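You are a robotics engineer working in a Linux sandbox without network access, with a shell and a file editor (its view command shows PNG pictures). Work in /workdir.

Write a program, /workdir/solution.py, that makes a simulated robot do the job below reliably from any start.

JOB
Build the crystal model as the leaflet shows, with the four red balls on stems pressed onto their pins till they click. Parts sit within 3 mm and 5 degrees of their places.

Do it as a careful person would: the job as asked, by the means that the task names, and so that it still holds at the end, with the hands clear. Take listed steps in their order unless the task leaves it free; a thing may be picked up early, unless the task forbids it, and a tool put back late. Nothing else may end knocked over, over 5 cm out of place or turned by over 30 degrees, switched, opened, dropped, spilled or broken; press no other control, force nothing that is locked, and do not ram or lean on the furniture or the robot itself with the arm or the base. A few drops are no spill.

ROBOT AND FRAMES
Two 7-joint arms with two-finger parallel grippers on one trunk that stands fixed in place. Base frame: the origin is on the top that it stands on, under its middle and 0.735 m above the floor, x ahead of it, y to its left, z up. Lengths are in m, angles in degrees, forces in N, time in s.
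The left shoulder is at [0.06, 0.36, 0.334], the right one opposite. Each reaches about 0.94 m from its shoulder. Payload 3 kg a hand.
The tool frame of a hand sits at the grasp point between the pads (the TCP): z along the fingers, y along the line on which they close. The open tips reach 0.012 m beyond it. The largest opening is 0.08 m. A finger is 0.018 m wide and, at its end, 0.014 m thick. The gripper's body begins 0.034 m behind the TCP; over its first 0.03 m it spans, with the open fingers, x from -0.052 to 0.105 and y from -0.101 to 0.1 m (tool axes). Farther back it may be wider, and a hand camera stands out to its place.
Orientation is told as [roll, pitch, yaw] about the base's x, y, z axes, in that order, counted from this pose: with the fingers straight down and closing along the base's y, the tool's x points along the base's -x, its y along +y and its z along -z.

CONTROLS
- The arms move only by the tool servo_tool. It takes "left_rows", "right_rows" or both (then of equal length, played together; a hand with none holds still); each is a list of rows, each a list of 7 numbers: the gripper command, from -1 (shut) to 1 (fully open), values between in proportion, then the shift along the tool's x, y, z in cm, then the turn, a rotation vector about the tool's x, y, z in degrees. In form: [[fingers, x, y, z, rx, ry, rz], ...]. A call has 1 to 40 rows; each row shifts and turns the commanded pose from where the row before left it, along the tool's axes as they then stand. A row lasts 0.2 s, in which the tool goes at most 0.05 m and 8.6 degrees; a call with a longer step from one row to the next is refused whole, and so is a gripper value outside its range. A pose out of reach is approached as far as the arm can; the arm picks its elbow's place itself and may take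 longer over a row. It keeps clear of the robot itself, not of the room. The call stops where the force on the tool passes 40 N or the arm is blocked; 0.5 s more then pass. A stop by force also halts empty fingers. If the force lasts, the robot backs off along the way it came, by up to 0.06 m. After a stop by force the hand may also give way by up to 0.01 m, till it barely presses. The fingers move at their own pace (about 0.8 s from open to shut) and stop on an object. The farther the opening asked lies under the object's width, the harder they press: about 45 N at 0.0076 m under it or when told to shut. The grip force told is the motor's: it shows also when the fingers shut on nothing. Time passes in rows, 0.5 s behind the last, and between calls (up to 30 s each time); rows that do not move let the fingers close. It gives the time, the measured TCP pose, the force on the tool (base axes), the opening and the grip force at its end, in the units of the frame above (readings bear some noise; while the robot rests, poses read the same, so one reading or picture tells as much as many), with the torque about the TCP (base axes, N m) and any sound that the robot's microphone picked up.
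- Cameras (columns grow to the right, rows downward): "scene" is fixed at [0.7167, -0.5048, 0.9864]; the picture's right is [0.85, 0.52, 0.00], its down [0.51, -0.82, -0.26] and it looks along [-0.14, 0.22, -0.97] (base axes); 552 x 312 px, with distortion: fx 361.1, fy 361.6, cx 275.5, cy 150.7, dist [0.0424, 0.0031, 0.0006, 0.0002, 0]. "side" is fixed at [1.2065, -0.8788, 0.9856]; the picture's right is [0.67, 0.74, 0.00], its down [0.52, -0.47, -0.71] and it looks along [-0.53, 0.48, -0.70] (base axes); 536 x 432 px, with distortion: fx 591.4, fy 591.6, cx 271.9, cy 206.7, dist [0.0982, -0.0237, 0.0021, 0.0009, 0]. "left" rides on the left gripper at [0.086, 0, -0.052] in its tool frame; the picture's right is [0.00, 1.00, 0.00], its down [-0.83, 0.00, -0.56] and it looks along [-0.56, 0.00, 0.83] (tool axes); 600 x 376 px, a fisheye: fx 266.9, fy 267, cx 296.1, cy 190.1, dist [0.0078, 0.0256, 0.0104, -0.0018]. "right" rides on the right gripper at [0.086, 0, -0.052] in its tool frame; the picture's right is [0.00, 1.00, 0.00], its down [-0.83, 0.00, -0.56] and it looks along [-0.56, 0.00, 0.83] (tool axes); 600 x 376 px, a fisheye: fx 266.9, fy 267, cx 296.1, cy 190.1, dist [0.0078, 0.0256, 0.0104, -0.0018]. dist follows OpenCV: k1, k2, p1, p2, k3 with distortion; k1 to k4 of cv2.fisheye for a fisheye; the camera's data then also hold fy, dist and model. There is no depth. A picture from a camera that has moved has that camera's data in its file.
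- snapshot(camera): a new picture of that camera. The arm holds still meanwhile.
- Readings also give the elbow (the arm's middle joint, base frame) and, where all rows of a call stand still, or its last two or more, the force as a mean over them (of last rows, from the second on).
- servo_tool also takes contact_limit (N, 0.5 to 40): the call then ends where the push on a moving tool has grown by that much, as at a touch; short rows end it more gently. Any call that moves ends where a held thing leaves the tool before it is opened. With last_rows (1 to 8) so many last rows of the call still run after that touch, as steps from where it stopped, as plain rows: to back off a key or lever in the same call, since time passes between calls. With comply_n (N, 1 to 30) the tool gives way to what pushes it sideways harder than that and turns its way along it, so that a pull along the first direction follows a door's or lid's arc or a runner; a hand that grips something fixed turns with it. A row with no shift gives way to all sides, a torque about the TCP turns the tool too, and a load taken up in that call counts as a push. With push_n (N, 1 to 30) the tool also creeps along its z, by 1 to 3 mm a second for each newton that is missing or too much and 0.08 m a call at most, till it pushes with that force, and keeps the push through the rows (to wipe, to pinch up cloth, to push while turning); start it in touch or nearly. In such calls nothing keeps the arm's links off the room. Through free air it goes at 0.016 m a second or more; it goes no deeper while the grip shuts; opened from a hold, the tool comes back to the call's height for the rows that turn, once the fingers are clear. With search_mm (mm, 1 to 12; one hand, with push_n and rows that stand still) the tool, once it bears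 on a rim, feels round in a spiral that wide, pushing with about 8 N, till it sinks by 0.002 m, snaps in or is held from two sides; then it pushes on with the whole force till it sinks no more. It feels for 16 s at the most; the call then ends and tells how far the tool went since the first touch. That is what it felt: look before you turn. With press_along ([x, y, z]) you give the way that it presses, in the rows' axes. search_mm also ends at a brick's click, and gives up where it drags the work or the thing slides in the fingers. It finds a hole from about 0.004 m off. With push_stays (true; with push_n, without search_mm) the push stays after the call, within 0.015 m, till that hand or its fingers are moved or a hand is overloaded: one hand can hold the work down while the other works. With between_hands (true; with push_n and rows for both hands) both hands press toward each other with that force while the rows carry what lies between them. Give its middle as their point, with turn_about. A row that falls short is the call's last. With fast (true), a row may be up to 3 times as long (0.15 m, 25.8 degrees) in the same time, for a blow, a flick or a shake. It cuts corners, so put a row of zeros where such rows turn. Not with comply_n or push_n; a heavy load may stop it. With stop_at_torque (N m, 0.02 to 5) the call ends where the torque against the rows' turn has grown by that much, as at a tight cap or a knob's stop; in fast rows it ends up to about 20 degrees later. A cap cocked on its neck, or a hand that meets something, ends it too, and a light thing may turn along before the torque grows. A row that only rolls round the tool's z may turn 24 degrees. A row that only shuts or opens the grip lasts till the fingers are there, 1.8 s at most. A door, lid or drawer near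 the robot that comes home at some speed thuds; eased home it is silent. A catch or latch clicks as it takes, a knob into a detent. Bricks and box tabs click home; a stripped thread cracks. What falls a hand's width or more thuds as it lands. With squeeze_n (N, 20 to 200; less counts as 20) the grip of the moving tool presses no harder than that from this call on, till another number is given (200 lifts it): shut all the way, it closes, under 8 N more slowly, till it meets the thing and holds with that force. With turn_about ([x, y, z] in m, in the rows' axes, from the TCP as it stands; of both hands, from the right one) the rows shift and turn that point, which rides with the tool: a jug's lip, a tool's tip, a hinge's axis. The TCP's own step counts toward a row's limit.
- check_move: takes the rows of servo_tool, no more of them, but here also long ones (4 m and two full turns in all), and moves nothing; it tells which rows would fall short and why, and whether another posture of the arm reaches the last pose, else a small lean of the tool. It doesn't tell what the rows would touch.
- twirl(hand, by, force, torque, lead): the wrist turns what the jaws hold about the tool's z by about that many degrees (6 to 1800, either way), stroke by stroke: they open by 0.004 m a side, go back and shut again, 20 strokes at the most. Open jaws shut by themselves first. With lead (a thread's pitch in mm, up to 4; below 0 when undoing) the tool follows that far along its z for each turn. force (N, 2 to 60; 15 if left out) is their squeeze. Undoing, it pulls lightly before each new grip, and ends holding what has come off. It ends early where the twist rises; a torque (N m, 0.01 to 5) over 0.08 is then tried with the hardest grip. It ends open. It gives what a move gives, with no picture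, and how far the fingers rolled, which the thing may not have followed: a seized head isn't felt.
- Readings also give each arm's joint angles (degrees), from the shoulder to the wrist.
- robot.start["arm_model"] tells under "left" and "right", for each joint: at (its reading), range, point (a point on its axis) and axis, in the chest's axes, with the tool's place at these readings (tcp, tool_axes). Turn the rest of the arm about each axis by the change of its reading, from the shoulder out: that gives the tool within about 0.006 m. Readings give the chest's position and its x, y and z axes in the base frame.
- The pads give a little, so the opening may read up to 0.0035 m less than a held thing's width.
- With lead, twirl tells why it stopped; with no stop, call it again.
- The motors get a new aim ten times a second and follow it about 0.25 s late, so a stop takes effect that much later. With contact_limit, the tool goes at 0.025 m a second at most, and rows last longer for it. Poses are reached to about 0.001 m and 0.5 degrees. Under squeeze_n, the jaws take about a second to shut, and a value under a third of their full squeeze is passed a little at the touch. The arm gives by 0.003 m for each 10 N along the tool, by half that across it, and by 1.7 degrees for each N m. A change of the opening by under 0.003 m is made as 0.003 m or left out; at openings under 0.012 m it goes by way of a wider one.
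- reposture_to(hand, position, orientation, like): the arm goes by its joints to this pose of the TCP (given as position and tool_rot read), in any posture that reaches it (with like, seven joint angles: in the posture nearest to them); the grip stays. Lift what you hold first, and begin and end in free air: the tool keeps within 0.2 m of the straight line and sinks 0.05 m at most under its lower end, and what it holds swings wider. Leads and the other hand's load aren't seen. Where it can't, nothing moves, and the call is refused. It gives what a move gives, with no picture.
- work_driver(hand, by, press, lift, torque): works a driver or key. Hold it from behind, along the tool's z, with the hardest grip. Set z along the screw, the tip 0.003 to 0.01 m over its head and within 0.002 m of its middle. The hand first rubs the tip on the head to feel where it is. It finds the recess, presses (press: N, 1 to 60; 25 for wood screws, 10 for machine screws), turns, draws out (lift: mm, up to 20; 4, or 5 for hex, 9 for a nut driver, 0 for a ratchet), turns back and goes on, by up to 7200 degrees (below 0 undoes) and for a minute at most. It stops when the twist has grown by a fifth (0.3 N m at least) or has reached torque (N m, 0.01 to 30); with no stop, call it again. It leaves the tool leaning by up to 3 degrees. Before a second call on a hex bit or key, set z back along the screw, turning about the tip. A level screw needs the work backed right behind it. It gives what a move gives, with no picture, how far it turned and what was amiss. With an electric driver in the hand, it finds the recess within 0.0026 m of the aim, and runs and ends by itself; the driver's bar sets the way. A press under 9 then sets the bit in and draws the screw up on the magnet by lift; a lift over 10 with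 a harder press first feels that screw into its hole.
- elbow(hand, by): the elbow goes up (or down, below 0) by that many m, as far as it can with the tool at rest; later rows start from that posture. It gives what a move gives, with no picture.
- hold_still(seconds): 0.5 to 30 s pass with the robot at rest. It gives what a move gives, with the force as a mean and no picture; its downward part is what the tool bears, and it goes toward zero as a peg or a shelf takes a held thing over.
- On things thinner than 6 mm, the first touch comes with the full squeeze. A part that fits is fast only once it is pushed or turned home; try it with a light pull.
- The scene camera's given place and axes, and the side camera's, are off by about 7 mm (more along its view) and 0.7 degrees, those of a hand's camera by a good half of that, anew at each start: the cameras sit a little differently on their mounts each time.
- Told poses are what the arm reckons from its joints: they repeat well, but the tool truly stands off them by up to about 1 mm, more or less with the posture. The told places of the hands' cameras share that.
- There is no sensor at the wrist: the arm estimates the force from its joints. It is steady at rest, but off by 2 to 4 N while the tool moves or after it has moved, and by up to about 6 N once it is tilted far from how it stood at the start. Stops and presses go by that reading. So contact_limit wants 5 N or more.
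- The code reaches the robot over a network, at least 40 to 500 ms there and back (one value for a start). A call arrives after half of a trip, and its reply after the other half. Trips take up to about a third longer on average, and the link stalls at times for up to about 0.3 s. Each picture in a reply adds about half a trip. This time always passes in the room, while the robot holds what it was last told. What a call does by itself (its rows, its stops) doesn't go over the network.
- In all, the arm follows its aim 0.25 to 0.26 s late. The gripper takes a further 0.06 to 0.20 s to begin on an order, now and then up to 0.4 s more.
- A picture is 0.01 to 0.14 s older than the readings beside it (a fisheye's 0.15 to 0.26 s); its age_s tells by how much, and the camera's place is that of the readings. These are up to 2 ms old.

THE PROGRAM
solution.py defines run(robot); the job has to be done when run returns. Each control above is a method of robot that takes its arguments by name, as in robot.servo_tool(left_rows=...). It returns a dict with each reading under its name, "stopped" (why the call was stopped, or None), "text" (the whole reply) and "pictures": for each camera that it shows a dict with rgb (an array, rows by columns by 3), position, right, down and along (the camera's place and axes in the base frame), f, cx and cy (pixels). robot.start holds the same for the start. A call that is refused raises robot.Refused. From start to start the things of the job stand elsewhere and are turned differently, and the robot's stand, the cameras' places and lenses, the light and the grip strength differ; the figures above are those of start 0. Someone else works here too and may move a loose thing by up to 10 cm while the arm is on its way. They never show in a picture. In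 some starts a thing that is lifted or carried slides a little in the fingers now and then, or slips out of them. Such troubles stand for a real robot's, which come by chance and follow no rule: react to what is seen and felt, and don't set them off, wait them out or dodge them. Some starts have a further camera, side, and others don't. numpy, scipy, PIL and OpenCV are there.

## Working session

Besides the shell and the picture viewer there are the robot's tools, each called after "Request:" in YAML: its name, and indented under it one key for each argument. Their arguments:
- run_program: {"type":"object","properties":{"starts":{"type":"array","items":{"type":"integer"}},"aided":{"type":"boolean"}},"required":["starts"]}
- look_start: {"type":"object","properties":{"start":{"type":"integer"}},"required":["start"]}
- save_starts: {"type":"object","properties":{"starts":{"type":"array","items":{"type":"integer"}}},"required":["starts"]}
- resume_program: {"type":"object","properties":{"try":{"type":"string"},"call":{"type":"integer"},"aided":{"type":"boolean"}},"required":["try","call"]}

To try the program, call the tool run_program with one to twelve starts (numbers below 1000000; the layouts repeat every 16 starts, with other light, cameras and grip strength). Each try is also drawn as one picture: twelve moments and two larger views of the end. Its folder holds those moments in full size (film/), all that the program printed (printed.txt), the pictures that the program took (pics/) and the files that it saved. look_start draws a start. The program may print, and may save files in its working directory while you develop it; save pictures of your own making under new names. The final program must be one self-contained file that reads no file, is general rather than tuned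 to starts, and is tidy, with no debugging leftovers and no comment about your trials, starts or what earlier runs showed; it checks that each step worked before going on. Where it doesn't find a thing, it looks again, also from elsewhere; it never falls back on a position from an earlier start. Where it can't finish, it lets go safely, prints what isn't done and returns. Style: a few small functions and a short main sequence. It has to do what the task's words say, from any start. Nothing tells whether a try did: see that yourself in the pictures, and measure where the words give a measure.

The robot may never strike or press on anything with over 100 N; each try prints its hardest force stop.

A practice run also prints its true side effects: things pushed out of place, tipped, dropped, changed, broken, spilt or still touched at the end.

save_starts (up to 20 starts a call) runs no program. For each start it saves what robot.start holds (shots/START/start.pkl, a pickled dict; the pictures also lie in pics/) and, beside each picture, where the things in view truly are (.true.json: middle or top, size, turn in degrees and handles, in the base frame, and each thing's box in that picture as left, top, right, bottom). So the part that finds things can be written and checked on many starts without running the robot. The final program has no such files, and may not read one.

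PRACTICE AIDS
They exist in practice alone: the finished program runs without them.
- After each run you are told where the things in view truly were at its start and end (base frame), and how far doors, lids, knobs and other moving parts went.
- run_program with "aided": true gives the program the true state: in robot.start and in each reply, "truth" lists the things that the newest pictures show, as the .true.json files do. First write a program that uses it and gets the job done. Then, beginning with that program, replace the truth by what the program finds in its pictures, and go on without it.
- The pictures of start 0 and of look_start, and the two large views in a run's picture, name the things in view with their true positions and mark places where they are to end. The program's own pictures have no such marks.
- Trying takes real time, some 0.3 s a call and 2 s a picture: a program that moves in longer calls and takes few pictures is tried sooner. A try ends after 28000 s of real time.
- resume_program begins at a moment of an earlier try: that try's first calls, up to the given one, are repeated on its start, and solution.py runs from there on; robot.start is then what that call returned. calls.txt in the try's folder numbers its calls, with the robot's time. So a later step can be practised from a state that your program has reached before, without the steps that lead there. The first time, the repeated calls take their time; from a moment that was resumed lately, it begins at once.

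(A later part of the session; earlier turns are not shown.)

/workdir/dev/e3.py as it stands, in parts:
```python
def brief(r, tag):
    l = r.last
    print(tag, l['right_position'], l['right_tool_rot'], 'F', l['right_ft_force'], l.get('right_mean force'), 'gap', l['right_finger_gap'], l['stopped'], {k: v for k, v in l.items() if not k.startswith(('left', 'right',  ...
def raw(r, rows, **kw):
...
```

View /workdir/tmp/b.png

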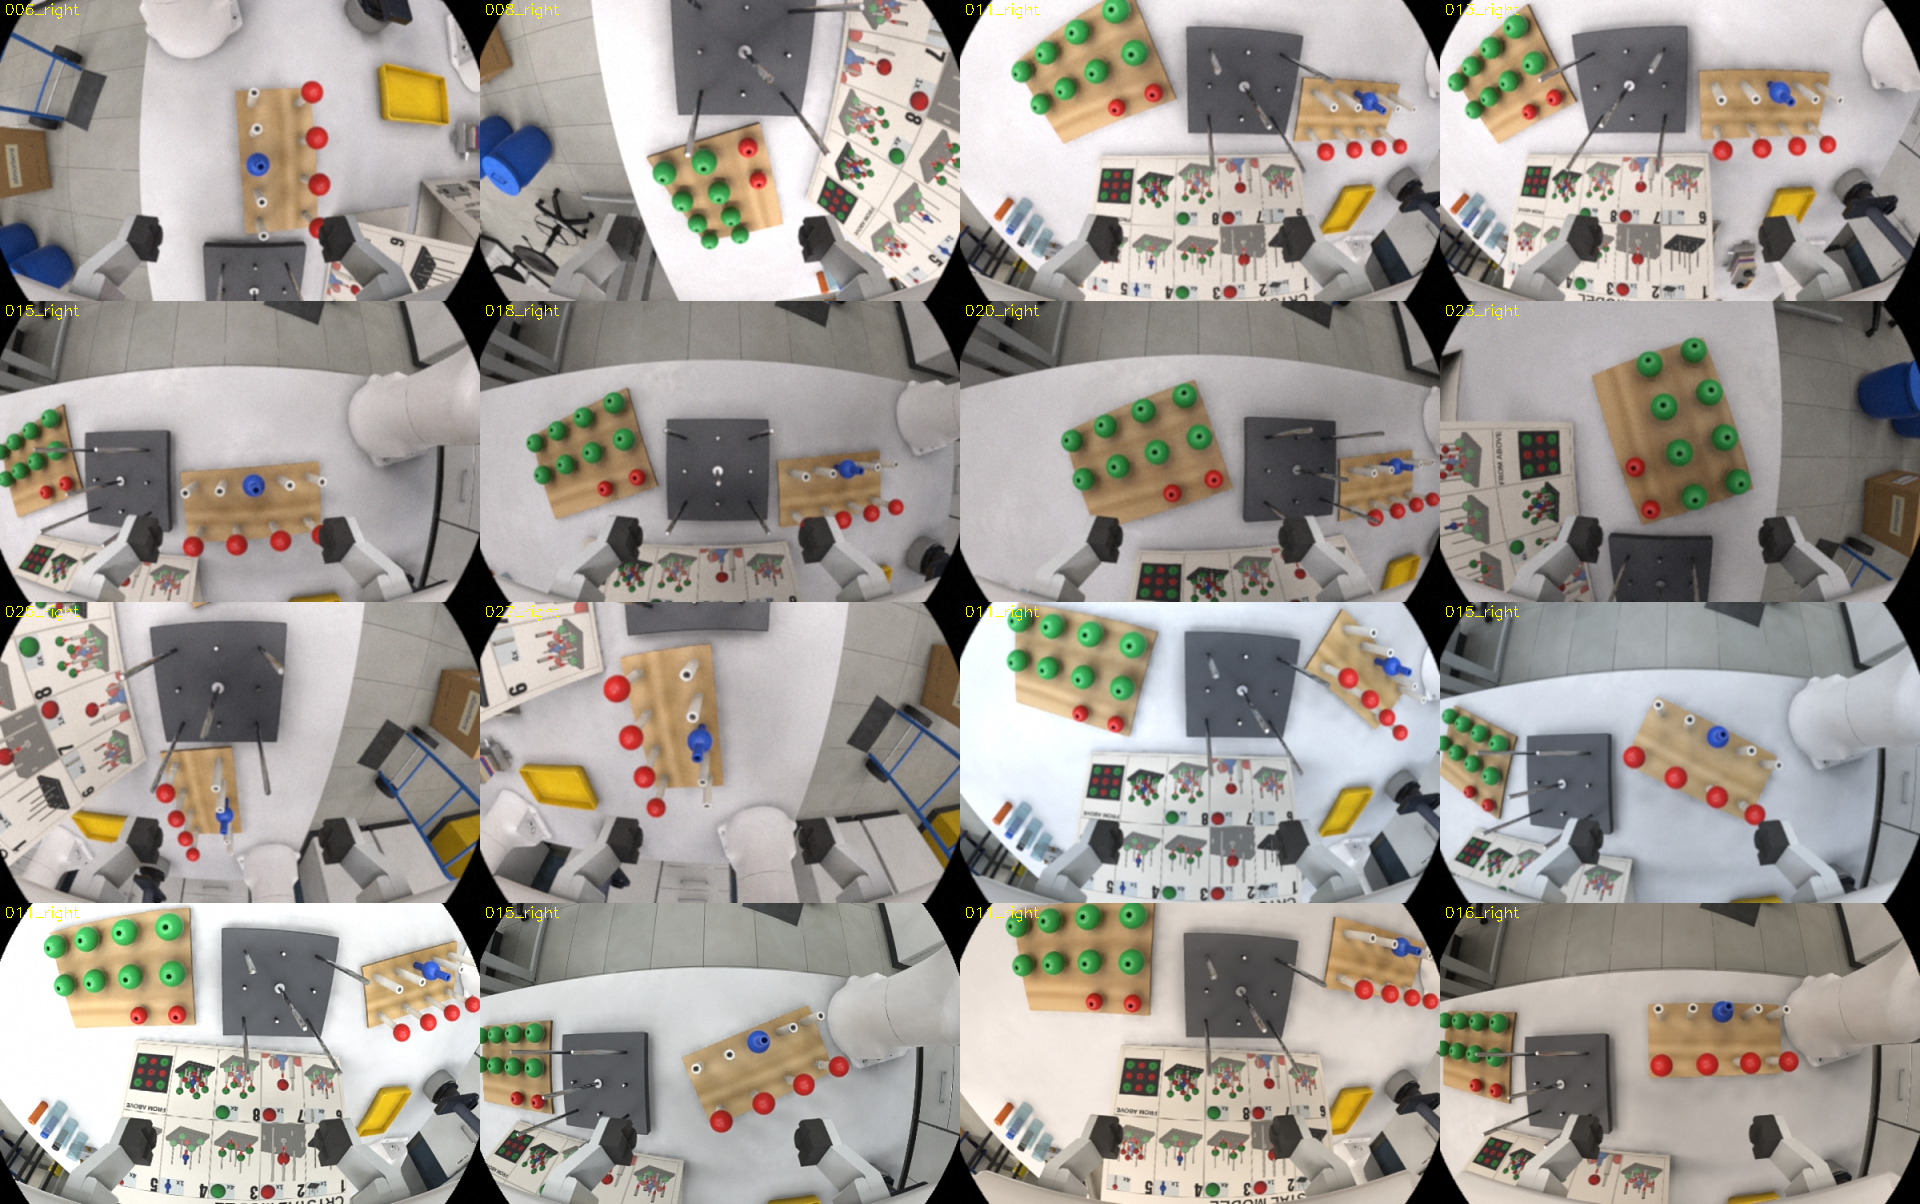

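```bash
cd /workdir; mkdir -p src; cat > src/a_head.py <<'E'
"""Builds the strontium titanate model of the leaflet with the right arm and its hand camera."""
from collections import namedtuple
from dataclasses import dataclass, replace

import cv2
import numpy as np
from scipy import ndimage
from scipy.optimize import least_squares
from scipy.spatial.transform import Rotation

# ---------------------------------------------------------------- the kit (metres)

UP = np.array([0.0, 0.0, 1.0])
PLATE_HALF, PLATE_TOP, TRAY_TOP = 0.089, 0.022, 0.008
ROD_RADIUS, TUBE_RADIUS, BORE_RADIUS = 0.003, 0.007, 0.004

# A part's origin is the point where it is gripped; top and foot are measured from it along its axis.
Kind = namedtuple('Kind', 'name colour radius top foot')
GREEN = Kind('green ball', 'green', 0.0205, 0.019, -0.019)
RED = Kind('red ball', 'red', 0.0155, 0.0135, -0.0135)
BLUE = Kind('blue ball', 'blue', 0.017, 0.0415, -0.0415)
STEM = Kind('red ball on a stem', 'red', 0.0155, 0.0155, -0.074)
TUBE = Kind('spacer tube', 'white', TUBE_RADIUS, 0.014, -0.058)

# A post is a rod or pin of the base plate: its place on the plate and the height of its tip.
Post = namedtuple('Post', 'x y tip')
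CENTRE = [Post(0.0, 0.0, 0.1645)]
CORNERS = [Post(0.055 * x, 0.055 * y, 0.170) for x, y in ((1, 1), (-1, 1), (1, -1), (-1, -1))]
PINS = [Post(0.055 * x, 0.055 * y, 0.034) for x, y in ((0, 1), (1, 0), (-1, 0), (0, -1))]

# The leaflet's steps 2 to 8: which parts go on which posts, and the height at which their origins end.
STEPS = [(RED, CENTRE, 0.041), (GREEN, CORNERS, 0.041), (BLUE, CENTRE, 0.096), (STEM, PINS, 0.096),
         (TUBE, CORNERS, 0.118), (RED, CENTRE, 0.151), (GREEN, CORNERS, 0.151)]


@dataclass(eq=False)
class Part:
    kind: Kind
    at: np.ndarray
    axis: np.ndarray


# ---------------------------------------------------------------- geometry

def unit(v):
    return v / (np.linalg.norm(v, axis=-1, keepdims=True) + 1e-12)


def across(axis):
    """Two unit vectors at right angles to the axis and to each other."""
    u = unit(np.cross(axis, [0.31, 0.87, 0.39]))
    return u, np.cross(axis, u)


def around(axis, count):
    """Unit vectors evenly spread round the axis."""
    u, v = across(axis)
    angle = np.linspace(0, 2 * np.pi, count, endpoint=False)[:, None]
    return np.cos(angle) * u + np.sin(angle) * v


def on_plate(plate, x, y, z):
    """Base-frame points for coordinates on the plate, whose pose is (x, y, angle)."""
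    c, s = np.cos(plate[2]), np.sin(plate[2])
    return np.stack(np.broadcast_arrays(plate[0] + c * x - s * y, plate[1] + s * x + c * y, z), -1)


E
cat > src/b_vision.py <<'E'
# ---------------------------------------------------------------- pictures and outline fitting

# Channel mixes that are high inside a thing and low outside it. White parts have none: any edge counts.
CONTRAST = {'green': (-0.5, 1, -0.5), 'red': (1, -1.6, 0.6), 'blue': (-0.5, -0.5, 1), 'dark': (-0.3, -0.4, -0.3)}


class View:
    """A picture of the hand's fisheye camera. The mount is the shift and turn of the camera from its told seat."""

    def __init__(self, picture, mount):
        self.picture = picture
        self.rgb = picture['rgb'].astype(np.float32)
        self.focal = np.array([picture['f'], picture['fy']])
        self.middle = np.array([picture['cx'], picture['cy']])
        self.told = Rotation.from_matrix(np.array([picture[k] for k in ('right', 'down', 'along')]).T).as_matrix()
        self.seat(mount)

    def seat(self, mount):
        self.eye = self.picture['position'] + self.told @ mount[:3]
        self.axes = self.told @ Rotation.from_rotvec(mount[3:]).as_matrix()

    def stretch(self, angle):
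        return np.polyval([*self.picture['dist'][::-1], 1], angle ** 2)

    def pixel(self, points):
        local = (points - self.eye) @ self.axes
        angle = np.arctan2(np.hypot(local[..., 0], local[..., 1]), local[..., 2])
        angle = np.minimum(angle, 1.5)[..., None]
        return self.middle + self.focal * unit(local[..., :2]) * angle * self.stretch(angle)

    def ray(self, pixels):
        flat = (pixels - self.middle) / self.focal
        angle = radius = np.linalg.norm(flat, axis=-1, keepdims=True)
        for _ in range(8):
            angle = radius / self.stretch(angle)
        return np.concatenate([unit(flat) * np.sin(angle), np.cos(angle)], -1) @ self.axes.T

    def shows(self, pixels):
        """Whether pixels lie in the lens's circle and above the strip that the gripper's body covers."""
        rows, columns = self.rgb.shape[:2]
        inside = (pixels > 3).all(-1) & (pixels < [columns - 4, rows - 14]).all(-1)
        return inside & (np.linalg.norm((pixels - self.middle) / self.focal, axis=-1) < 1.1)

    def sample(self, pixels, image=None):
        image = self.rgb if image is None else image
        where = [pixels[..., 1], pixels[..., 0]]
        if image.ndim == 2:
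            return ndimage.map_coordinates(image, where, order=1, mode='nearest')
        return np.stack([self.sample(pixels, image[..., k]) for k in range(3)], -1)

    def mask(self, colour):
        r, g, b = np.moveaxis(cv2.GaussianBlur(self.rgb, (0, 0), 0.6), -1, 0)
        return {'green': (g > 1.3 * r + 4) & (g > 1.15 * b + 4), 'red': (r > 1.6 * g + 8) & (r > 1.5 * b) & (g < 1.5 * b + 12),
                'blue': (b > 1.3 * g + 6) & (b > 1.5 * r)}[colour]


# An outline is a list of pieces: points, outward normals, which of the points can be seen, and the colour inside.

def sphere_outline(centre, radius, eye, colour):
    distance = np.linalg.norm(centre - eye)
    sight = (centre - eye) / distance
    normals = around(sight, 48)
    sine = min(radius / distance, 0.9)
    return centre + radius * (normals * np.sqrt(1 - sine ** 2) - sight * sine), normals, np.ones(48, bool), colour


def shaft_outline(part, low, high, radius, eye):
    side = unit(np.cross(part.axis, part.at - eye))
    normals = np.repeat([side, -side], 12, axis=0)
    points = part.at + np.tile(np.linspace(low, high, 12), 2)[:, None] * part.axis + radius * normals
    return points, normals, np.ones(24, bool), part.kind.colour if part.kind is BLUE else 'white'


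def end_outline(part, height, eye):
    """The half of a shaft's rim that stands against the background."""
    normals = around(part.axis, 24)
    points = part.at + height * part.axis + TUBE_RADIUS * normals
    facing = np.sign(height) * (eye - points) @ part.axis > 0
    near = (unit(eye - points) * normals).sum(1) > 0
    return points, normals, facing != near, part.kind.colour if part.kind is BLUE else 'white'


def bore_outline(part, height, eye):
    normals = around(part.axis, 16)
    points = part.at + height * part.axis + BORE_RADIUS * normals
    return points, normals, np.sign(height) * unit(eye - points) @ part.axis > 0.3, 'dark'


def part_outline(part, eye):
    kind, pieces = part.kind, []
    if kind is not TUBE:
        pieces.append(sphere_outline(part.at, kind.radius, eye, kind.colour))
    if kind is STEM:
        pieces += [shaft_outline(part, kind.foot + 0.002, -0.02, 0.0066, eye), end_outline(part, kind.foot, eye)]
    else:
        pieces += [bore_outline(part, kind.top, eye), bore_outline(part, kind.foot, eye)]
    if kind in (TUBE, BLUE):
        pieces += [shaft_outline(part, kind.foot + 0.002, kind.top - 0.002, TUBE_RADIUS, eye),
                   end_outline(part, kind.top, eye), end_outline(part, kind.foot, eye)]
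    if kind is not TUBE:
        for points, _, seen, _ in pieces[1:]:
            sight = unit(points - eye)
            behind = ((points - part.at) * sight).sum(1) > (-1 if kind is BLUE else 0) * 0.018
            seen &= ~(behind & (np.linalg.norm(np.cross(part.at - eye, sight), axis=1) < kind.radius))
    return pieces


def plate_outline(plate, eye):
    """The plate against the table: a side's lower edge where that side is seen, else its upper edge."""
    pieces = []
    run = np.linspace(-0.92, 0.92, 32) * PLATE_HALF
    for x, y in ((1, 0), (0, 1), (-1, 0), (0, -1)):
        normal = on_plate((0, 0, plate[2]), x, y, 0.0)
        outside = (eye[:2] - plate[:2]) @ normal[:2] > PLATE_HALF
        points = on_plate(plate, x * PLATE_HALF + y * run, y * PLATE_HALF + x * run, 0.0 if outside else PLATE_TOP)
        pieces.append((points, np.tile(normal, (32, 1)), np.ones(32, bool), 'dark'))
    return pieces


def edge_profiles(view, piece, reach):
    """Edge strength along the picture normals of an outline piece, out to `reach` pixels either way."""
    points, normals, seen, colour = piece
    pixels = view.pixel(points)
    ways = unit(view.pixel(points + 1e-4 * normals) - pixels)
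    steps = np.arange(-reach - 1.25, reach + 1.3, 0.5)
    colours = view.sample(pixels[:, None] + ways[:, None] * steps[:, None])
    change = colours[:, :-3] - colours[:, 3:]
    strength = change @ CONTRAST[colour] if colour in CONTRAST else np.linalg.norm(change, axis=-1) * 0.6
    strength = strength / (colours.mean((1, 2))[:, None] + 60)
    return pixels, ways, seen & view.shows(pixels), strength


def find_edges(view, outline, reach):
    """For each outline point: the nearest strong edge, its normal, whether there is one, and whether it is in view."""
    found = []
    for piece in outline:
        pixels, ways, seen, strength = edge_profiles(view, piece, reach)
        offsets = (np.arange(strength.shape[1]) - (strength.shape[1] - 1) / 2) * 0.5
        best = (strength * (1 - 0.4 * (offsets / reach) ** 2))[:, 1:-1].argmax(1) + 1
        left, peak, right = (strength[np.arange(len(best)), best + k] for k in (-1, 0, 1))
        shift = offsets[best] + 0.25 * np.clip((right - left) / np.maximum(2 * peak - left - right, 1e-6), -2, 2)
        sharp = (peak > 0.045) & (peak > 0.97 * np.maximum(left, right))
        found.append((pixels + ways * shift[:, None], ways, seen & sharp, seen))
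    return [np.concatenate(column) for column in zip(*found)]


def edge_errors(view, outline, edges):
    targets, ways, found, _ = edges
    return ((view.pixel(np.concatenate([piece[0] for piece in outline])) - targets) * ways).sum(1)[found]


def fit_outline(outline_of, start, spread, views, reaches):
    """Moves the parameters until the outline lies on the pictures' edges. Gives them and the share that does."""
    values = np.array(start, float)
    for reach in reaches:
        edges = [find_edges(view, outline_of(values, view.eye), reach) for view in views]

        def errors(x):
            return [edge_errors(view, outline_of(x, view.eye), e) for view, e in zip(views, edges)]

        values = least_squares(lambda x: np.concatenate([*errors(x), (x - start) / spread]), values, loss='cauchy',
                               f_scale=reach / 4, x_scale=spread, max_nfev=12).x
    close = sum((abs(error) < 1).sum() for error in errors(values))
    return values, close / max(sum(e[3].sum() for e in edges), 20)


def fit_part(part, views, shift=0.003, lean=0.02, reaches=(5, 3, 2)):
    """The part where the pictures show it; shift and lean tell how far it may be from the guess."""
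    u, v = across(part.axis)

    def posed(x):
        return Part(part.kind, x[:3], unit(part.axis + x[3] * u + x[4] * v))

    spread = np.r_[np.broadcast_to(shift, 3), lean, lean]
    values, share = fit_outline(lambda x, eye: part_outline(posed(x), eye), np.r_[part.at, 0, 0], spread, views, reaches)
    return posed(values), share


def fit_plate(plate, views, reaches=(5, 3, 2)):
    return fit_outline(plate_outline, plate, np.array([0.003, 0.003, 0.02]), views, reaches)


E
cat > src/c_find.py <<'E'
# ---------------------------------------------------------------- finding things

def table_grid(height, cell):
    """Points on a level plane over the part of the table that the arm works on."""
    x, y = np.meshgrid(np.arange(0.05, 1.1, cell), np.arange(-0.6, 0.1, cell))
    return np.stack([x, y, np.full_like(x, height)], -1)


def seen_from_above(view, grid):
    """The picture's brightness laid on the grid, and where that is seen steeply enough to be of use."""
    pixels = view.pixel(grid)
    steep = unit(view.eye - grid)[..., 2] > 0.65
    return view.sample(pixels, view.rgb.min(-1)), view.shows(pixels) & steep


def find_plate(views):
    """The pose of the dark square plate, or None."""
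    cell = 0.003
    grid = table_grid(PLATE_TOP, cell)
    dark, count = np.zeros(grid.shape[:2]), np.full(grid.shape[:2], 1e-6)
    for view in views:
        pixels = view.pixel(grid)
        seen = view.shows(pixels) & (unit(view.eye - grid)[..., 2] > 0.6)
        dark += seen * (view.sample(pixels, view.rgb[..., 0]) < 0.62 * np.percentile(view.rgb[..., 0], 85))
        count += seen
    x, y = np.meshgrid(*[np.arange(-48, 49) * cell] * 2)
    guesses = []
    for angle in np.radians(np.arange(-44, 46, 2)):
        size = abs(on_plate((0, 0, -angle), x, y, 0.0)).max(-1)
        inner, rim = size < PLATE_HALF, abs(size - PLATE_HALF - 0.007) < 0.007
        score = cv2.filter2D(dark / count, -1, inner / inner.sum() - rim / rim.sum())
        guesses.append((score.max(), *grid.reshape(-1, 3)[score.argmax(), :2], angle))
    plate, share = fit_plate(np.array(max(guesses)[1:]), views, (8, 4, 2))
    return plate if share > 0.3 else None


def blob_depths(view, colour):
    """For each pixel, how deep it lies in a patch of the colour."""
    patches = ndimage.binary_fill_holes(view.mask(colour)).astype(np.uint8)
    return cv2.distanceTransform(patches, cv2.DIST_L2, cv2.DIST_MASK_PRECISE)


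def find_spheres(views, kind):
    """Centres of all balls of a kind's colour and size that several pictures agree on."""
    depths = [blob_depths(view, kind.colour) for view in views]
    guesses = []
    for view, depth in zip(views, depths):
        for row, column in np.argwhere((depth > 6) & (depth == ndimage.maximum_filter(depth, 15))):
            ranges = kind.radius * view.focal[0] / depth[row, column] * np.linspace(0.75, 1.2, 46)
            points = view.eye + ranges[:, None] * view.ray(np.array([column, row]))
            votes = 0
            for other, other_depth in zip(views, depths):
                expected = other.focal[0] * kind.radius / np.linalg.norm(points - other.eye, axis=1)
                votes += np.maximum(1 - abs(other.sample(other.pixel(points), other_depth) / expected - 1) / 0.4, 0)
            guesses.append((votes.max(), *points[votes.argmax()]))
    centres = []
    for votes, *centre in sorted(guesses, reverse=True):
        if votes > 1.3 and 0 < centre[2] < 0.17 and all(np.linalg.norm(c - centre) > 0.02 for c in centres):
            clear = [view for view, depth in zip(views, depths) if view.sample(view.pixel(np.array([centre])), depth) > 3]
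            centre, share = fit_outline(lambda x, eye: [sphere_outline(x, kind.radius, eye, kind.colour)],
                                        np.array(centre), np.full(3, 0.01), clear, (5, 2))
            if share > 0.5:
                centres.append(centre)
    return centres


def find_standing_tubes(views):
    """Upright tubes, by the dark bore in the white ring of their tops."""
    cell, top = 0.001, TRAY_TOP + TUBE.top - TUBE.foot
    grid = table_grid(top, cell)
    ring = cv2.circle(np.zeros((13, 13), np.uint8), (6, 6), 5, 1)
    score = np.zeros(grid.shape[:2])
    for view in views:
        light, seen = seen_from_above(view, grid)
        rim = cv2.erode(light, ring)
        score += seen * cv2.dilate(np.maximum(rim - light, 0) / (rim + 60), np.ones((3, 3)))
    score = cv2.GaussianBlur(score, (0, 0), 1)
    tubes = []
    for place in grid[(score > 0.3) & (score == ndimage.maximum_filter(score, 15))]:
        near = [view for view in views if unit(view.eye - place)[2] > 0.65]
        tube, share = fit_part(Part(TUBE, place - TUBE.top * UP, UP), near, 0.002, 0.001, (3, 2))
        print('   tube', place.round(3), score[np.linalg.norm(grid-place,axis=-1)<1e-6].round(2), round(share,2)) #DEV
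        if share > 0.4:
            tubes.append(tube)
    return tubes


def matched_points(views):
    """Points in the room, from features that successive pictures share."""
    sift, points = cv2.SIFT_create(), []
    features = [sift.detectAndCompute(view.picture['rgb'], None) for view in views]
    for k in range(len(views) - 1):
        pairs = [(a.queryIdx, a.trainIdx) for a, b in cv2.BFMatcher().knnMatch(features[k][1], features[k + 1][1], k=2)
                 if a.distance < 0.8 * b.distance]
        for pair in pairs:
            one, two = (views[k + j].ray(np.array(features[k + j][0][pair[j]].pt)) for j in (0, 1))
            lengths = np.linalg.solve(np.array([one, -two, unit(np.cross(one, two)) + 1e-9]).T, views[k + 1].eye - views[k].eye)
            if lengths[0] > 0.12 and abs(lengths[2]) < 0.003 and one @ two < 0.99:
                points.append(views[k].eye + lengths[0] * one)
    return np.array(points).reshape(-1, 3)


Leaflet = namedtuple('Leaflet', 'foot axes left right length')


def find_leaflet(views, plate):
    """The leaning card near the plate: a point on its foot, its axes (along, up its slope, normal) and its extent."""
    points = matched_points(views)
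    points = points[(np.linalg.norm(points[:, :2] - plate[:2], axis=1) < 0.45) & (abs(points[:, 2] - 0.16) < 0.15)]
    best, random = [], np.random.default_rng(0)
    for _ in range(2000 if len(points) > 15 else 0):
        a, b, c = points[random.choice(len(points), 3, replace=False)]
        normal = unit(np.cross(b - a, c - a))
        inliers = points[abs((points - a) @ normal) < 0.003]
        if 0.2 < abs(normal[2]) < 0.85 and len(inliers) > len(best):
            best = inliers
    if len(best) < 15:
        return None
    middle = best.mean(0)
    normal = np.linalg.svd(best - middle)[2][2]
    normal *= np.sign(normal[2])
    along = unit(np.cross(UP, normal))
    slope = np.cross(normal, along)
    foot = middle - slope * middle[2] / slope[2]
    sideways = (best - foot) @ along
    return Leaflet(foot, np.array([along, slope, normal]), sideways.min(), sideways.max(), ((best - foot) @ slope).max())


def calibrate(views, parts, mount):
    """The camera's true seat on the hand: the one for which all pictures agree about the standing balls."""
    for reach in (4, 2):
        sights = []
        for view in views:
            view.seat(mount)
            for index, part in enumerate(parts):
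                piece = sphere_outline(part.at, part.kind.radius, view.eye, part.kind.colour)
                targets, _, found, _ = find_edges(view, [piece], reach)
                if found.sum() > 38:
                    rays = view.ray(targets[found]) @ view.axes
                    cone = least_squares(lambda n: rays @ n - 1, unit(rays.mean(0)), loss='cauchy', f_scale=6e-5).x
                    sights.append((view, index, unit(cone)))
        heights = np.array([TRAY_TOP - part.kind.foot for part in parts])

        def errors(x):
            places = x[6:].reshape(-1, 3)
            for view in views:
                view.seat(x[:6])
            misses = [np.cross(unit(places[index] - view.eye) @ view.axes, sight) / 0.001 for view, index, sight in sights]
            return np.concatenate([*misses, (places[:, 2] - heights) / 0.0004, x[:3] / 0.005, x[3:6] / 0.01])

        x = least_squares(errors, np.r_[mount, np.ravel([part.at for part in parts])], loss='soft_l1', x_scale=0.001).x
        print('   calib', len(sights), (x[:3]*1000).round(2), np.degrees(x[3:6]).round(2), np.median(abs(errors(x))).round(2)) #DEV
        mount, parts = x[:6], [replace(part, at=at) for part, at in zip(parts, x[6:].reshape(-1, 3))]
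    for view in views:
        view.seat(mount)
    return mount


E
cat > dev/t1.py <<'E'
import pickle,sys,time
exec(''.join(open('src/'+f).read() for f in ('a_head.py','b_vision.py','c_find.py')))
np.set_printoptions(suppress=True,linewidth=200)
def load(run,i):
    r=pickle.load(open(f'{run}/snap{i:03d}.pkl','rb')); return r['pictures']['right'],r.get('truth')
for s in sys.argv[1:]:
    run=f'runs/005_start{s}'; print('==',s)
    V=[View(load(run,i)[0],np.zeros(6)) for i in range(10)]; tr=load(run,0)[1]
    t=time.time()
    G=[Part(GREEN,c,UP) for c in find_spheres(V,GREEN)]
    Rr=find_spheres(V,RED)
    print(len(G),len(Rr),time.time()-t)
    m=calibrate(V,[g for g in G if abs(g.at[2]-0.027)<0.008]+[Part(STEM,c,UP) for c in Rr if abs(c[2]-0.082)<0.008 and c[0]<0.45],np.zeros(6)); print('t',time.time()-t)
    T=np.array([x['centre'] for x in tr])
    for k in (GREEN,RED,BLUE):
        print(k.name,[ (lambda d:(d*1000).round(1).tolist() if np.linalg.norm(d)<0.01 else c.round(3).tolist())(c-T[np.linalg.norm(T-c,axis=1).argmin()]) for c in find_spheres(V,k)])
    print('t',time.time()-t)
    print([ (lambda d:(d*1000).round(1).tolist())(c-T[np.linalg.norm(T-c,axis=1).argmin()]) for c in [p.at-0.022*UP for p in find_standing_tubes(V)]]); print('t',time.time()-t)
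    P=find_plate(V); print('plate',P[:2].round(4),np.degrees(P[2]).round(2),time.time()-t)
    print([(lambda r:((r[0]-P)[:2]*1000).round(1).tolist()+[float(round(r[1],2))])(fit_plate(P,[v])) for v in V])
    L=find_leaflet(V,P); print('leaf',L.foot.round(3),L.axes[1:].round(2).tolist(),round(L.left,3),round(L.right,3),round(L.length,3),time.time()-t)
    pickle.dump((m,P),open(f'tmp/cal{s}.pkl','wb'))
E
python3 dev/t1.py 2 14 5
```

```text
== 2
1 7 4.803348064422607
   calib 25 [-1.   -1.61  4.09] [-0.58  0.5  -0.15] 0.39
   calib 29 [-1.08 -0.75  4.69] [-0.47  0.54 -0.19] 0.46
t 5.254422664642334
green ball [[3.0, -2.3, -2.0], [2.3, -1.8, -2.0], [2.4, -1.5, -1.9], [3.1, -2.1, -1.3], [3.0, -2.8, -2.2], [3.1, -2.4, -1.6], [2.0, -1.8, -2.1], [1.9, -1.6, -1.7]]
red ball [[0.276, -0.225, 0.082], [0.334, -0.2, 0.082], [0.217, -0.25, 0.082], [2.6, -0.8, -2.3], [2.0, -1.0, -2.2], [0.158, -0.274, 0.082], [0.576, 0.165, 0.09]]
blue ball [[0.3, -0.3, 0.2]]
t 6.386156320571899
   tube [ 0.188 -0.349  0.08 ] [1.08] 0.74
   tube [ 0.896 -0.339  0.08 ] [0.52] 0.29
   tube [ 0.832 -0.338  0.08 ] [0.5] 0.21
   tube [ 0.75  -0.337  0.08 ] [0.5] 0.21
   tube [ 0.769 -0.337  0.08 ] [0.47] 0.28
   tube [ 0.687 -0.336  0.08 ] [0.48] 0.21
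   tube [ 0.706 -0.336  0.08 ] [0.46] 0.32
   tube [ 0.672 -0.332  0.08 ] [0.35] 0.1
   tube [ 0.91  -0.332  0.08 ] [0.39] 0.19
   tube [ 0.846 -0.331  0.08 ] [0.47] 0.31
   tube [ 0.234 -0.33   0.08 ] [1.84] 0.74
   tube [ 0.717 -0.33   0.08 ] [0.42] 0.24
   tube [ 0.782 -0.33   0.08 ] [0.42] 0.27
   tube [ 0.918 -0.33   0.08 ] [0.43] 0.32
   tube [ 0.75  -0.329  0.08 ] [0.49] 0.15
   tube [ 0.79  -0.328  0.08 ] [0.36] 0.23
   tube [ 0.726 -0.327  0.08 ] [0.32] 0.23
   tube [ 0.27  -0.312  0.08 ] [0.65] 0.52
   tube [ 0.535 -0.302  0.08 ] [0.36] 0.1
   tube [ 0.324 -0.292  0.08 ] [2.21] 0.93
   tube [ 0.101 -0.277  0.08 ] [0.34] 0.3
   tube [ 0.897 -0.276  0.08 ] [0.54] 0.23
   tube [ 0.834 -0.275  0.08 ] [0.53] 0.17
   tube [ 0.751 -0.274  0.08 ] [0.5] 0.15
   tube [ 0.77  -0.274  0.08 ] [0.52] 0.24
   tube [ 0.369 -0.273  0.08 ] [2.52] 0.8
   tube [ 0.688 -0.273  0.08 ] [0.5] 0.19
   tube [ 0.707 -0.273  0.08 ] [0.48] 0.28
   tube [ 0.674 -0.268  0.08 ] [0.33] 0.14
   tube [ 0.911 -0.268  0.08 ] [0.44] 0.19
   tube [ 0.847 -0.267  0.08 ] [0.46] 0.29
   tube [ 0.718 -0.266  0.08 ] [0.43] 0.29
   tube [ 0.783 -0.266  0.08 ] [0.4] 0.19
   tube [ 0.856 -0.265  0.08 ] [0.37] 0.31
   tube [ 0.727 -0.263  0.08 ] [0.38] 0.24
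   tube [ 0.492 -0.258  0.08 ] [0.32] 0.04
   tube [ 0.582 -0.258  0.08 ] [0.3] 0.05
   tube [ 0.609 -0.258  0.08 ] [0.31] 0.05
   tube [ 0.586 -0.247  0.08 ] [0.49] 0.06
   tube [ 0.766 -0.215  0.08 ] [0.54] 0.16
   tube [ 0.704 -0.214  0.08 ] [0.52] 0.13
   tube [ 0.537 -0.212  0.08 ] [0.34] 0.06
   tube [ 0.663 -0.208  0.08 ] [0.32] 0.12
   tube [ 0.742 -0.208  0.08 ] [0.5] 0.15
   tube [ 0.682 -0.207  0.08 ] [0.5] 0.22
   tube [ 0.781 -0.204  0.08 ] [0.41] 0.27
   tube [ 0.697 -0.203  0.08 ] [0.34] 0.25
   tube [ 0.719 -0.203  0.08 ] [0.38] 0.25
   tube [ 0.76  -0.203  0.08 ] [0.39] 0.12
   tube [ 0.731 -0.202  0.08 ] [0.38] 0.2
   tube [ 0.793 -0.202  0.08 ] [0.36] 0.22
   tube [ 0.527 -0.108  0.08 ] [0.47] 0.22
   tube [ 0.511 -0.103  0.08 ] [0.37] 0.28
   tube [ 0.461 -0.096  0.08 ] [0.52] 0.3
   tube [ 0.433 -0.087  0.08 ] [0.54] 0.22
   tube [ 0.449 -0.083  0.08 ] [0.32] 0.24
   tube [ 0.474 -0.083  0.08 ] [0.71] 0.23
   tube [ 0.484 -0.08   0.08 ] [0.35] 0.22
   tube [ 0.703 -0.08   0.08 ] [0.31] 0.39
   tube [ 0.461 -0.075  0.08 ] [0.31] 0.31
   tube [ 0.605 -0.074  0.08 ] [0.45] 0.35
   tube [ 0.445 -0.072  0.08 ] [0.46] 0.3
   tube [ 0.636 -0.068  0.08 ] [0.33] 0.31
   tube [ 0.432 -0.065  0.08 ] [0.46] 0.29
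   tube [ 0.475 -0.061  0.08 ] [1.15] 0.25
   tube [ 0.445 -0.051  0.08 ] [0.69] 0.33
   tube [ 0.623 -0.03   0.08 ] [0.33] 0.29
[[-0.5, 0.4, -1.7], [-0.3, 0.3, -2.7], [-4.3, -1.0, -1.3], [0.7, -0.2, -1.9], [1.0, 0.1, -2.1]]
t 30.485374450683594
plate [ 0.551 -0.241] -0.27 31.01372265815735
[[0.6, -0.7, 0.89], [-1.4, -0.2, 0.96], [1.4, -0.1, 0.98], [-0.7, -0.5, 0.98], [-0.8, -0.6, 0.83], [1.6, 0.2, 0.9], [0.7, -0.3, 0.84], [-1.2, 2.5, 0.82], [1.0, 1.7, 0.9], [-1.0, 0.3, 1.0]]
leaf [ 0.612 -0.117  0.   ] [[0.04, 0.5, 0.86], [-0.08, -0.86, 0.5]] -0.204 0.193 0.279 32.373111724853516
== 14
8 5 1.9926002025604248
   calib 54 [-0.24  0.55  2.49] [-0.01 -0.24 -0.26] 0.34
   calib 49 [-0.17  0.84  2.82] [ 0.03 -0.27 -0.29] 0.27
t 3.2295637130737305
green ball [[0.9, -1.7, -1.0], [0.8, -1.4, -1.1], [2.0, -2.2, -1.0], [0.2, -1.7, -1.2], [1.7, -1.4, -1.5], [2.6, -1.3, -2.4], [1.4, -1.8, -0.7], [0.4, -1.3, -1.4]]
red ball [[0.276, -0.166, 0.081], [0.5, -0.5, -2.0], [1.2, -0.6, -2.5], [0.34, -0.16, 0.081], [0.212, -0.17, 0.08], [0.404, -0.155, 0.081]]
blue ball [[-2.0, -0.7, -0.1]]
t 4.285851240158081
   tube [ 0.71 -0.36  0.08] [0.49] 0.2
   tube [ 0.728 -0.36   0.08 ] [0.51] 0.23
   tube [ 0.74  -0.354  0.08 ] [0.44] 0.22
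   tube [ 0.749 -0.353  0.08 ] [0.35] 0.26
   tube [ 0.712 -0.349  0.08 ] [0.51] 0.2
   tube [ 0.771 -0.339  0.08 ] [0.44] 0.16
   tube [ 0.788 -0.339  0.08 ] [0.53] 0.23
   tube [ 0.801 -0.332  0.08 ] [0.46] 0.31
   tube [ 0.81  -0.332  0.08 ] [0.4] 0.29
   tube [ 0.849 -0.318  0.08 ] [0.47] 0.18
   tube [ 0.862 -0.311  0.08 ] [0.47] 0.26
   tube [ 0.689 -0.3    0.08 ] [0.49] 0.17
   tube [ 0.706 -0.3    0.08 ] [0.45] 0.24
   tube [ 0.91  -0.297  0.08 ] [0.43] 0.21
   tube [ 0.718 -0.293  0.08 ] [0.42] 0.29
   tube [ 0.728 -0.292  0.08 ] [0.36] 0.26
   tube [ 0.691 -0.291  0.08 ] [0.48] 0.22
   tube [ 0.923 -0.29   0.08 ] [0.41] 0.22
   tube [ 0.931 -0.29   0.08 ] [0.44] 0.25
   tube [ 0.749 -0.279  0.08 ] [0.43] 0.19
   tube [ 0.767 -0.279  0.08 ] [0.53] 0.2
   tube [ 0.779 -0.272  0.08 ] [0.43] 0.27
   tube [ 0.75 -0.27  0.08] [0.4] 0.16
   tube [ 0.828 -0.258  0.08 ] [0.5] 0.18
   tube [ 0.219 -0.251  0.08 ] [1.24] 0.34
   tube [ 0.84 -0.25  0.08] [0.43] 0.23
   tube [ 0.849 -0.25   0.08 ] [0.39] 0.29
   tube [ 0.267 -0.247  0.08 ] [1.47] 0.48
   tube [ 0.661 -0.243  0.08 ] [0.49] 0.17
   tube [ 0.683 -0.243  0.08 ] [0.47] 0.16
   tube [ 0.309 -0.242  0.08 ] [0.7] 0.39
   tube [ 0.365 -0.239  0.08 ] [2.01] 0.64
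   tube [ 0.889 -0.237  0.08 ] [0.37] 0.27
   tube [ 0.414 -0.236  0.08 ] [2.44] 0.62
   tube [ 0.645 -0.235  0.08 ] [0.34] 0.15
   tube [ 0.664 -0.233  0.08 ] [0.5] 0.22
   tube [ 0.675 -0.233  0.08 ] [0.41] 0.22
   tube [ 0.698 -0.233  0.08 ] [0.42] 0.31
   tube [ 0.711 -0.233  0.08 ] [0.35] 0.2
   tube [ 0.91 -0.23  0.08] [0.42] 0.29
   tube [ 0.901 -0.229  0.08 ] [0.42] 0.19
   tube [ 0.719 -0.223  0.08 ] [0.4] 0.19
   tube [ 0.741 -0.223  0.08 ] [0.46] 0.11
   tube [ 0.72  -0.214  0.08 ] [0.44] 0.23
   tube [ 0.756 -0.213  0.08 ] [0.38] 0.24
   tube [ 0.77  -0.213  0.08 ] [0.32] 0.16
   tube [ 0.734 -0.212  0.08 ] [0.37] 0.14
   tube [ 0.469 -0.091  0.08 ] [0.34] 0.25
   tube [ 0.485 -0.073  0.08 ] [0.39] 0.18
   tube [ 0.453 -0.07   0.08 ] [0.41] 0.25
   tube [ 0.703 -0.044  0.08 ] [0.31] 0.43
[[-0.7, -0.8, -0.0], [-2.2, -0.7, -0.4], [-1.9, -1.6, -1.0], [-59.0, 158.4, 21.7]]
t 22.619036436080933
plate [ 0.5497 -0.2417] 0.02 23.19107413291931
[[-0.3, 3.1, 0.95], [0.4, 2.0, 0.74], [0.1, -0.4, 0.98], [-2.0, -0.7, 0.95], [-1.8, 0.5, 0.82], [-0.9, 0.1, 0.97], [0.9, -0.6, 0.87], [0.5, 1.5, 0.97], [1.0, 0.2, 0.95], [-1.0, 0.4, 1.0]]
leaf [ 0.59  -0.094  0.   ] [[-0.02, 0.49, 0.87], [0.03, -0.87, 0.49]] -0.166 0.227 0.269 24.21339201927185
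== 5
8 5 1.5511794090270996
   calib 69 [ 1.49  0.13 -3.45] [0.06 0.04 0.14] 0.24
   calib 70 [ 1.45  0.03 -3.5 ] [0.04 0.04 0.13] 0.23
t 3.1744165420532227
green ball [[-0.3, -0.9, -0.9], [0.1, -0.9, -0.9], [-0.6, -0.8, -0.8], [-0.5, -0.7, -1.0], [0.3, -0.7, -1.0], [-0.5, -0.3, -0.8], [-0.8, -1.1, -0.7], [0.4, -1.8, -1.8]]
red ball [[0.359, -0.278, 0.082], [0.295, -0.279, 0.082], [0.232, -0.28, 0.082], [0.168, -0.281, 0.082], [-0.7, -0.5, -1.4], [0.3, -0.2, -1.7]]
blue ball [[-1.1, -0.4, 0.4]]
t 4.372362375259399
   tube [ 0.892 -0.38   0.08 ] [0.49] 0.23
   tube [ 0.829 -0.373  0.08 ] [0.49] 0.23
   tube [ 0.906 -0.373  0.08 ] [0.47] 0.13
   tube [ 0.914 -0.372  0.08 ] [0.45] 0.26
   tube [ 0.748 -0.366  0.08 ] [0.48] 0.2
   tube [ 0.765 -0.366  0.08 ] [0.49] 0.28
   tube [ 0.841 -0.366  0.08 ] [0.46] 0.31
   tube [ 0.85  -0.365  0.08 ] [0.42] 0.23
   tube [ 0.257 -0.363  0.08 ] [0.64] 0.42
   tube [ 0.168 -0.361  0.08 ] [1.15] 0.67
   tube [ 0.217 -0.36   0.08 ] [1.49] 0.7
   tube [ 0.777 -0.36   0.08 ] [0.45] 0.23
   tube [ 0.685 -0.359  0.08 ] [0.49] 0.21
   tube [ 0.787 -0.359  0.08 ] [0.37] 0.29
   tube [ 0.315 -0.358  0.08 ] [2.23] 0.76
   tube [ 0.364 -0.357  0.08 ] [2.48] 0.76
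   tube [ 0.747 -0.356  0.08 ] [0.5] 0.16
   tube [ 0.672 -0.354  0.08 ] [0.43] 0.14
   tube [ 0.696 -0.353  0.08 ] [0.45] 0.18
   tube [ 0.713 -0.353  0.08 ] [0.43] 0.23
   tube [ 0.723 -0.351  0.08 ] [0.36] 0.25
   tube [ 0.685 -0.349  0.08 ] [0.5] 0.18
   tube [ 0.899 -0.317  0.08 ] [0.49] 0.22
   tube [ 0.836 -0.31   0.08 ] [0.5] 0.17
   tube [ 0.913 -0.309  0.08 ] [0.45] 0.12
   tube [ 0.921 -0.309  0.08 ] [0.39] 0.23
   tube [ 0.755 -0.303  0.08 ] [0.51] 0.15
   tube [ 0.772 -0.303  0.08 ] [0.48] 0.26
   tube [ 0.848 -0.302  0.08 ] [0.45] 0.23
   tube [ 0.857 -0.302  0.08 ] [0.46] 0.25
   tube [ 0.691 -0.296  0.08 ] [0.47] 0.17
   tube [ 0.709 -0.296  0.08 ] [0.48] 0.22
   tube [ 0.767 -0.295  0.08 ] [0.46] 0.2
   tube [ 0.784 -0.295  0.08 ] [0.45] 0.17
   tube [ 0.794 -0.295  0.08 ] [0.36] 0.29
   tube [ 0.753 -0.294  0.08 ] [0.46] 0.17
   tube [ 0.679 -0.29   0.08 ] [0.4] 0.15
   tube [ 0.72  -0.288  0.08 ] [0.45] 0.27
   tube [ 0.73  -0.288  0.08 ] [0.39] 0.21
   tube [ 0.692 -0.287  0.08 ] [0.53] 0.19
   tube [ 0.58  -0.258  0.08 ] [0.34] 0.06
   tube [ 0.585 -0.246  0.08 ] [0.36] 0.08
   tube [ 0.46  -0.245  0.08 ] [0.35] 0.09
   tube [ 0.751 -0.243  0.08 ] [0.45] 0.12
   tube [ 0.774 -0.243  0.08 ] [0.47] 0.11
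   tube [ 0.69  -0.236  0.08 ] [0.46] 0.16
   tube [ 0.712 -0.236  0.08 ] [0.46] 0.11
   tube [ 0.75  -0.234  0.08 ] [0.44] 0.17
   tube [ 0.767 -0.233  0.08 ] [0.38] 0.13
   tube [ 0.789 -0.233  0.08 ] [0.42] 0.24
   tube [ 0.675 -0.229  0.08 ] [0.39] 0.13
   tube [ 0.691 -0.227  0.08 ] [0.49] 0.17
   tube [ 0.705 -0.226  0.08 ] [0.42] 0.23
   tube [ 0.74  -0.226  0.08 ] [0.35] 0.23
   tube [ 0.727 -0.225  0.08 ] [0.36] 0.26
   tube [ 0.535 -0.212  0.08 ] [0.37] 0.05
   tube [ 0.515 -0.203  0.08 ] [0.3] 0.09
   tube [ 0.48  -0.111  0.08 ] [0.43] 0.2
   tube [ 0.416 -0.101  0.08 ] [0.42] 0.33
   tube [ 0.387 -0.093  0.08 ] [0.37] 0.24
   tube [ 0.427 -0.088  0.08 ] [0.5] 0.22
   tube [ 0.397 -0.079  0.08 ] [0.45] 0.33
   tube [ 0.424 -0.068  0.08 ] [0.54] 0.28
   tube [ 0.393 -0.059  0.08 ] [0.62] 0.33
   tube [ 0.496 -0.026  0.08 ] [0.43] 0.18
[[-4.3, -1.9, 0.5], [-1.7, -0.2, -2.1], [-1.6, -0.5, -2.7], [-0.8, -0.6, -1.0], [-0.5, -0.7, -0.9]]
t 26.53157377243042
plate [ 0.549  -0.2408] -0.04 27.03382110595703
[[-0.5, 0.1, 1.0], [0.0, 0.5, 0.98], [0.8, -0.2, 0.98], [-0.9, -0.2, 0.99], [-0.4, -0.1, 0.85], [0.0, -0.4, 0.98], [0.6, -0.6, 0.88], [-0.7, 0.3, 0.97], [0.8, -0.2, 0.98], [-1.2, -0.2, 0.98]]
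leaf [ 0.549 -0.118  0.   ] [[0.02, 0.5, 0.87], [-0.04, -0.87, 0.5]] -0.184 0.205 0.277 28.201008558273315
```

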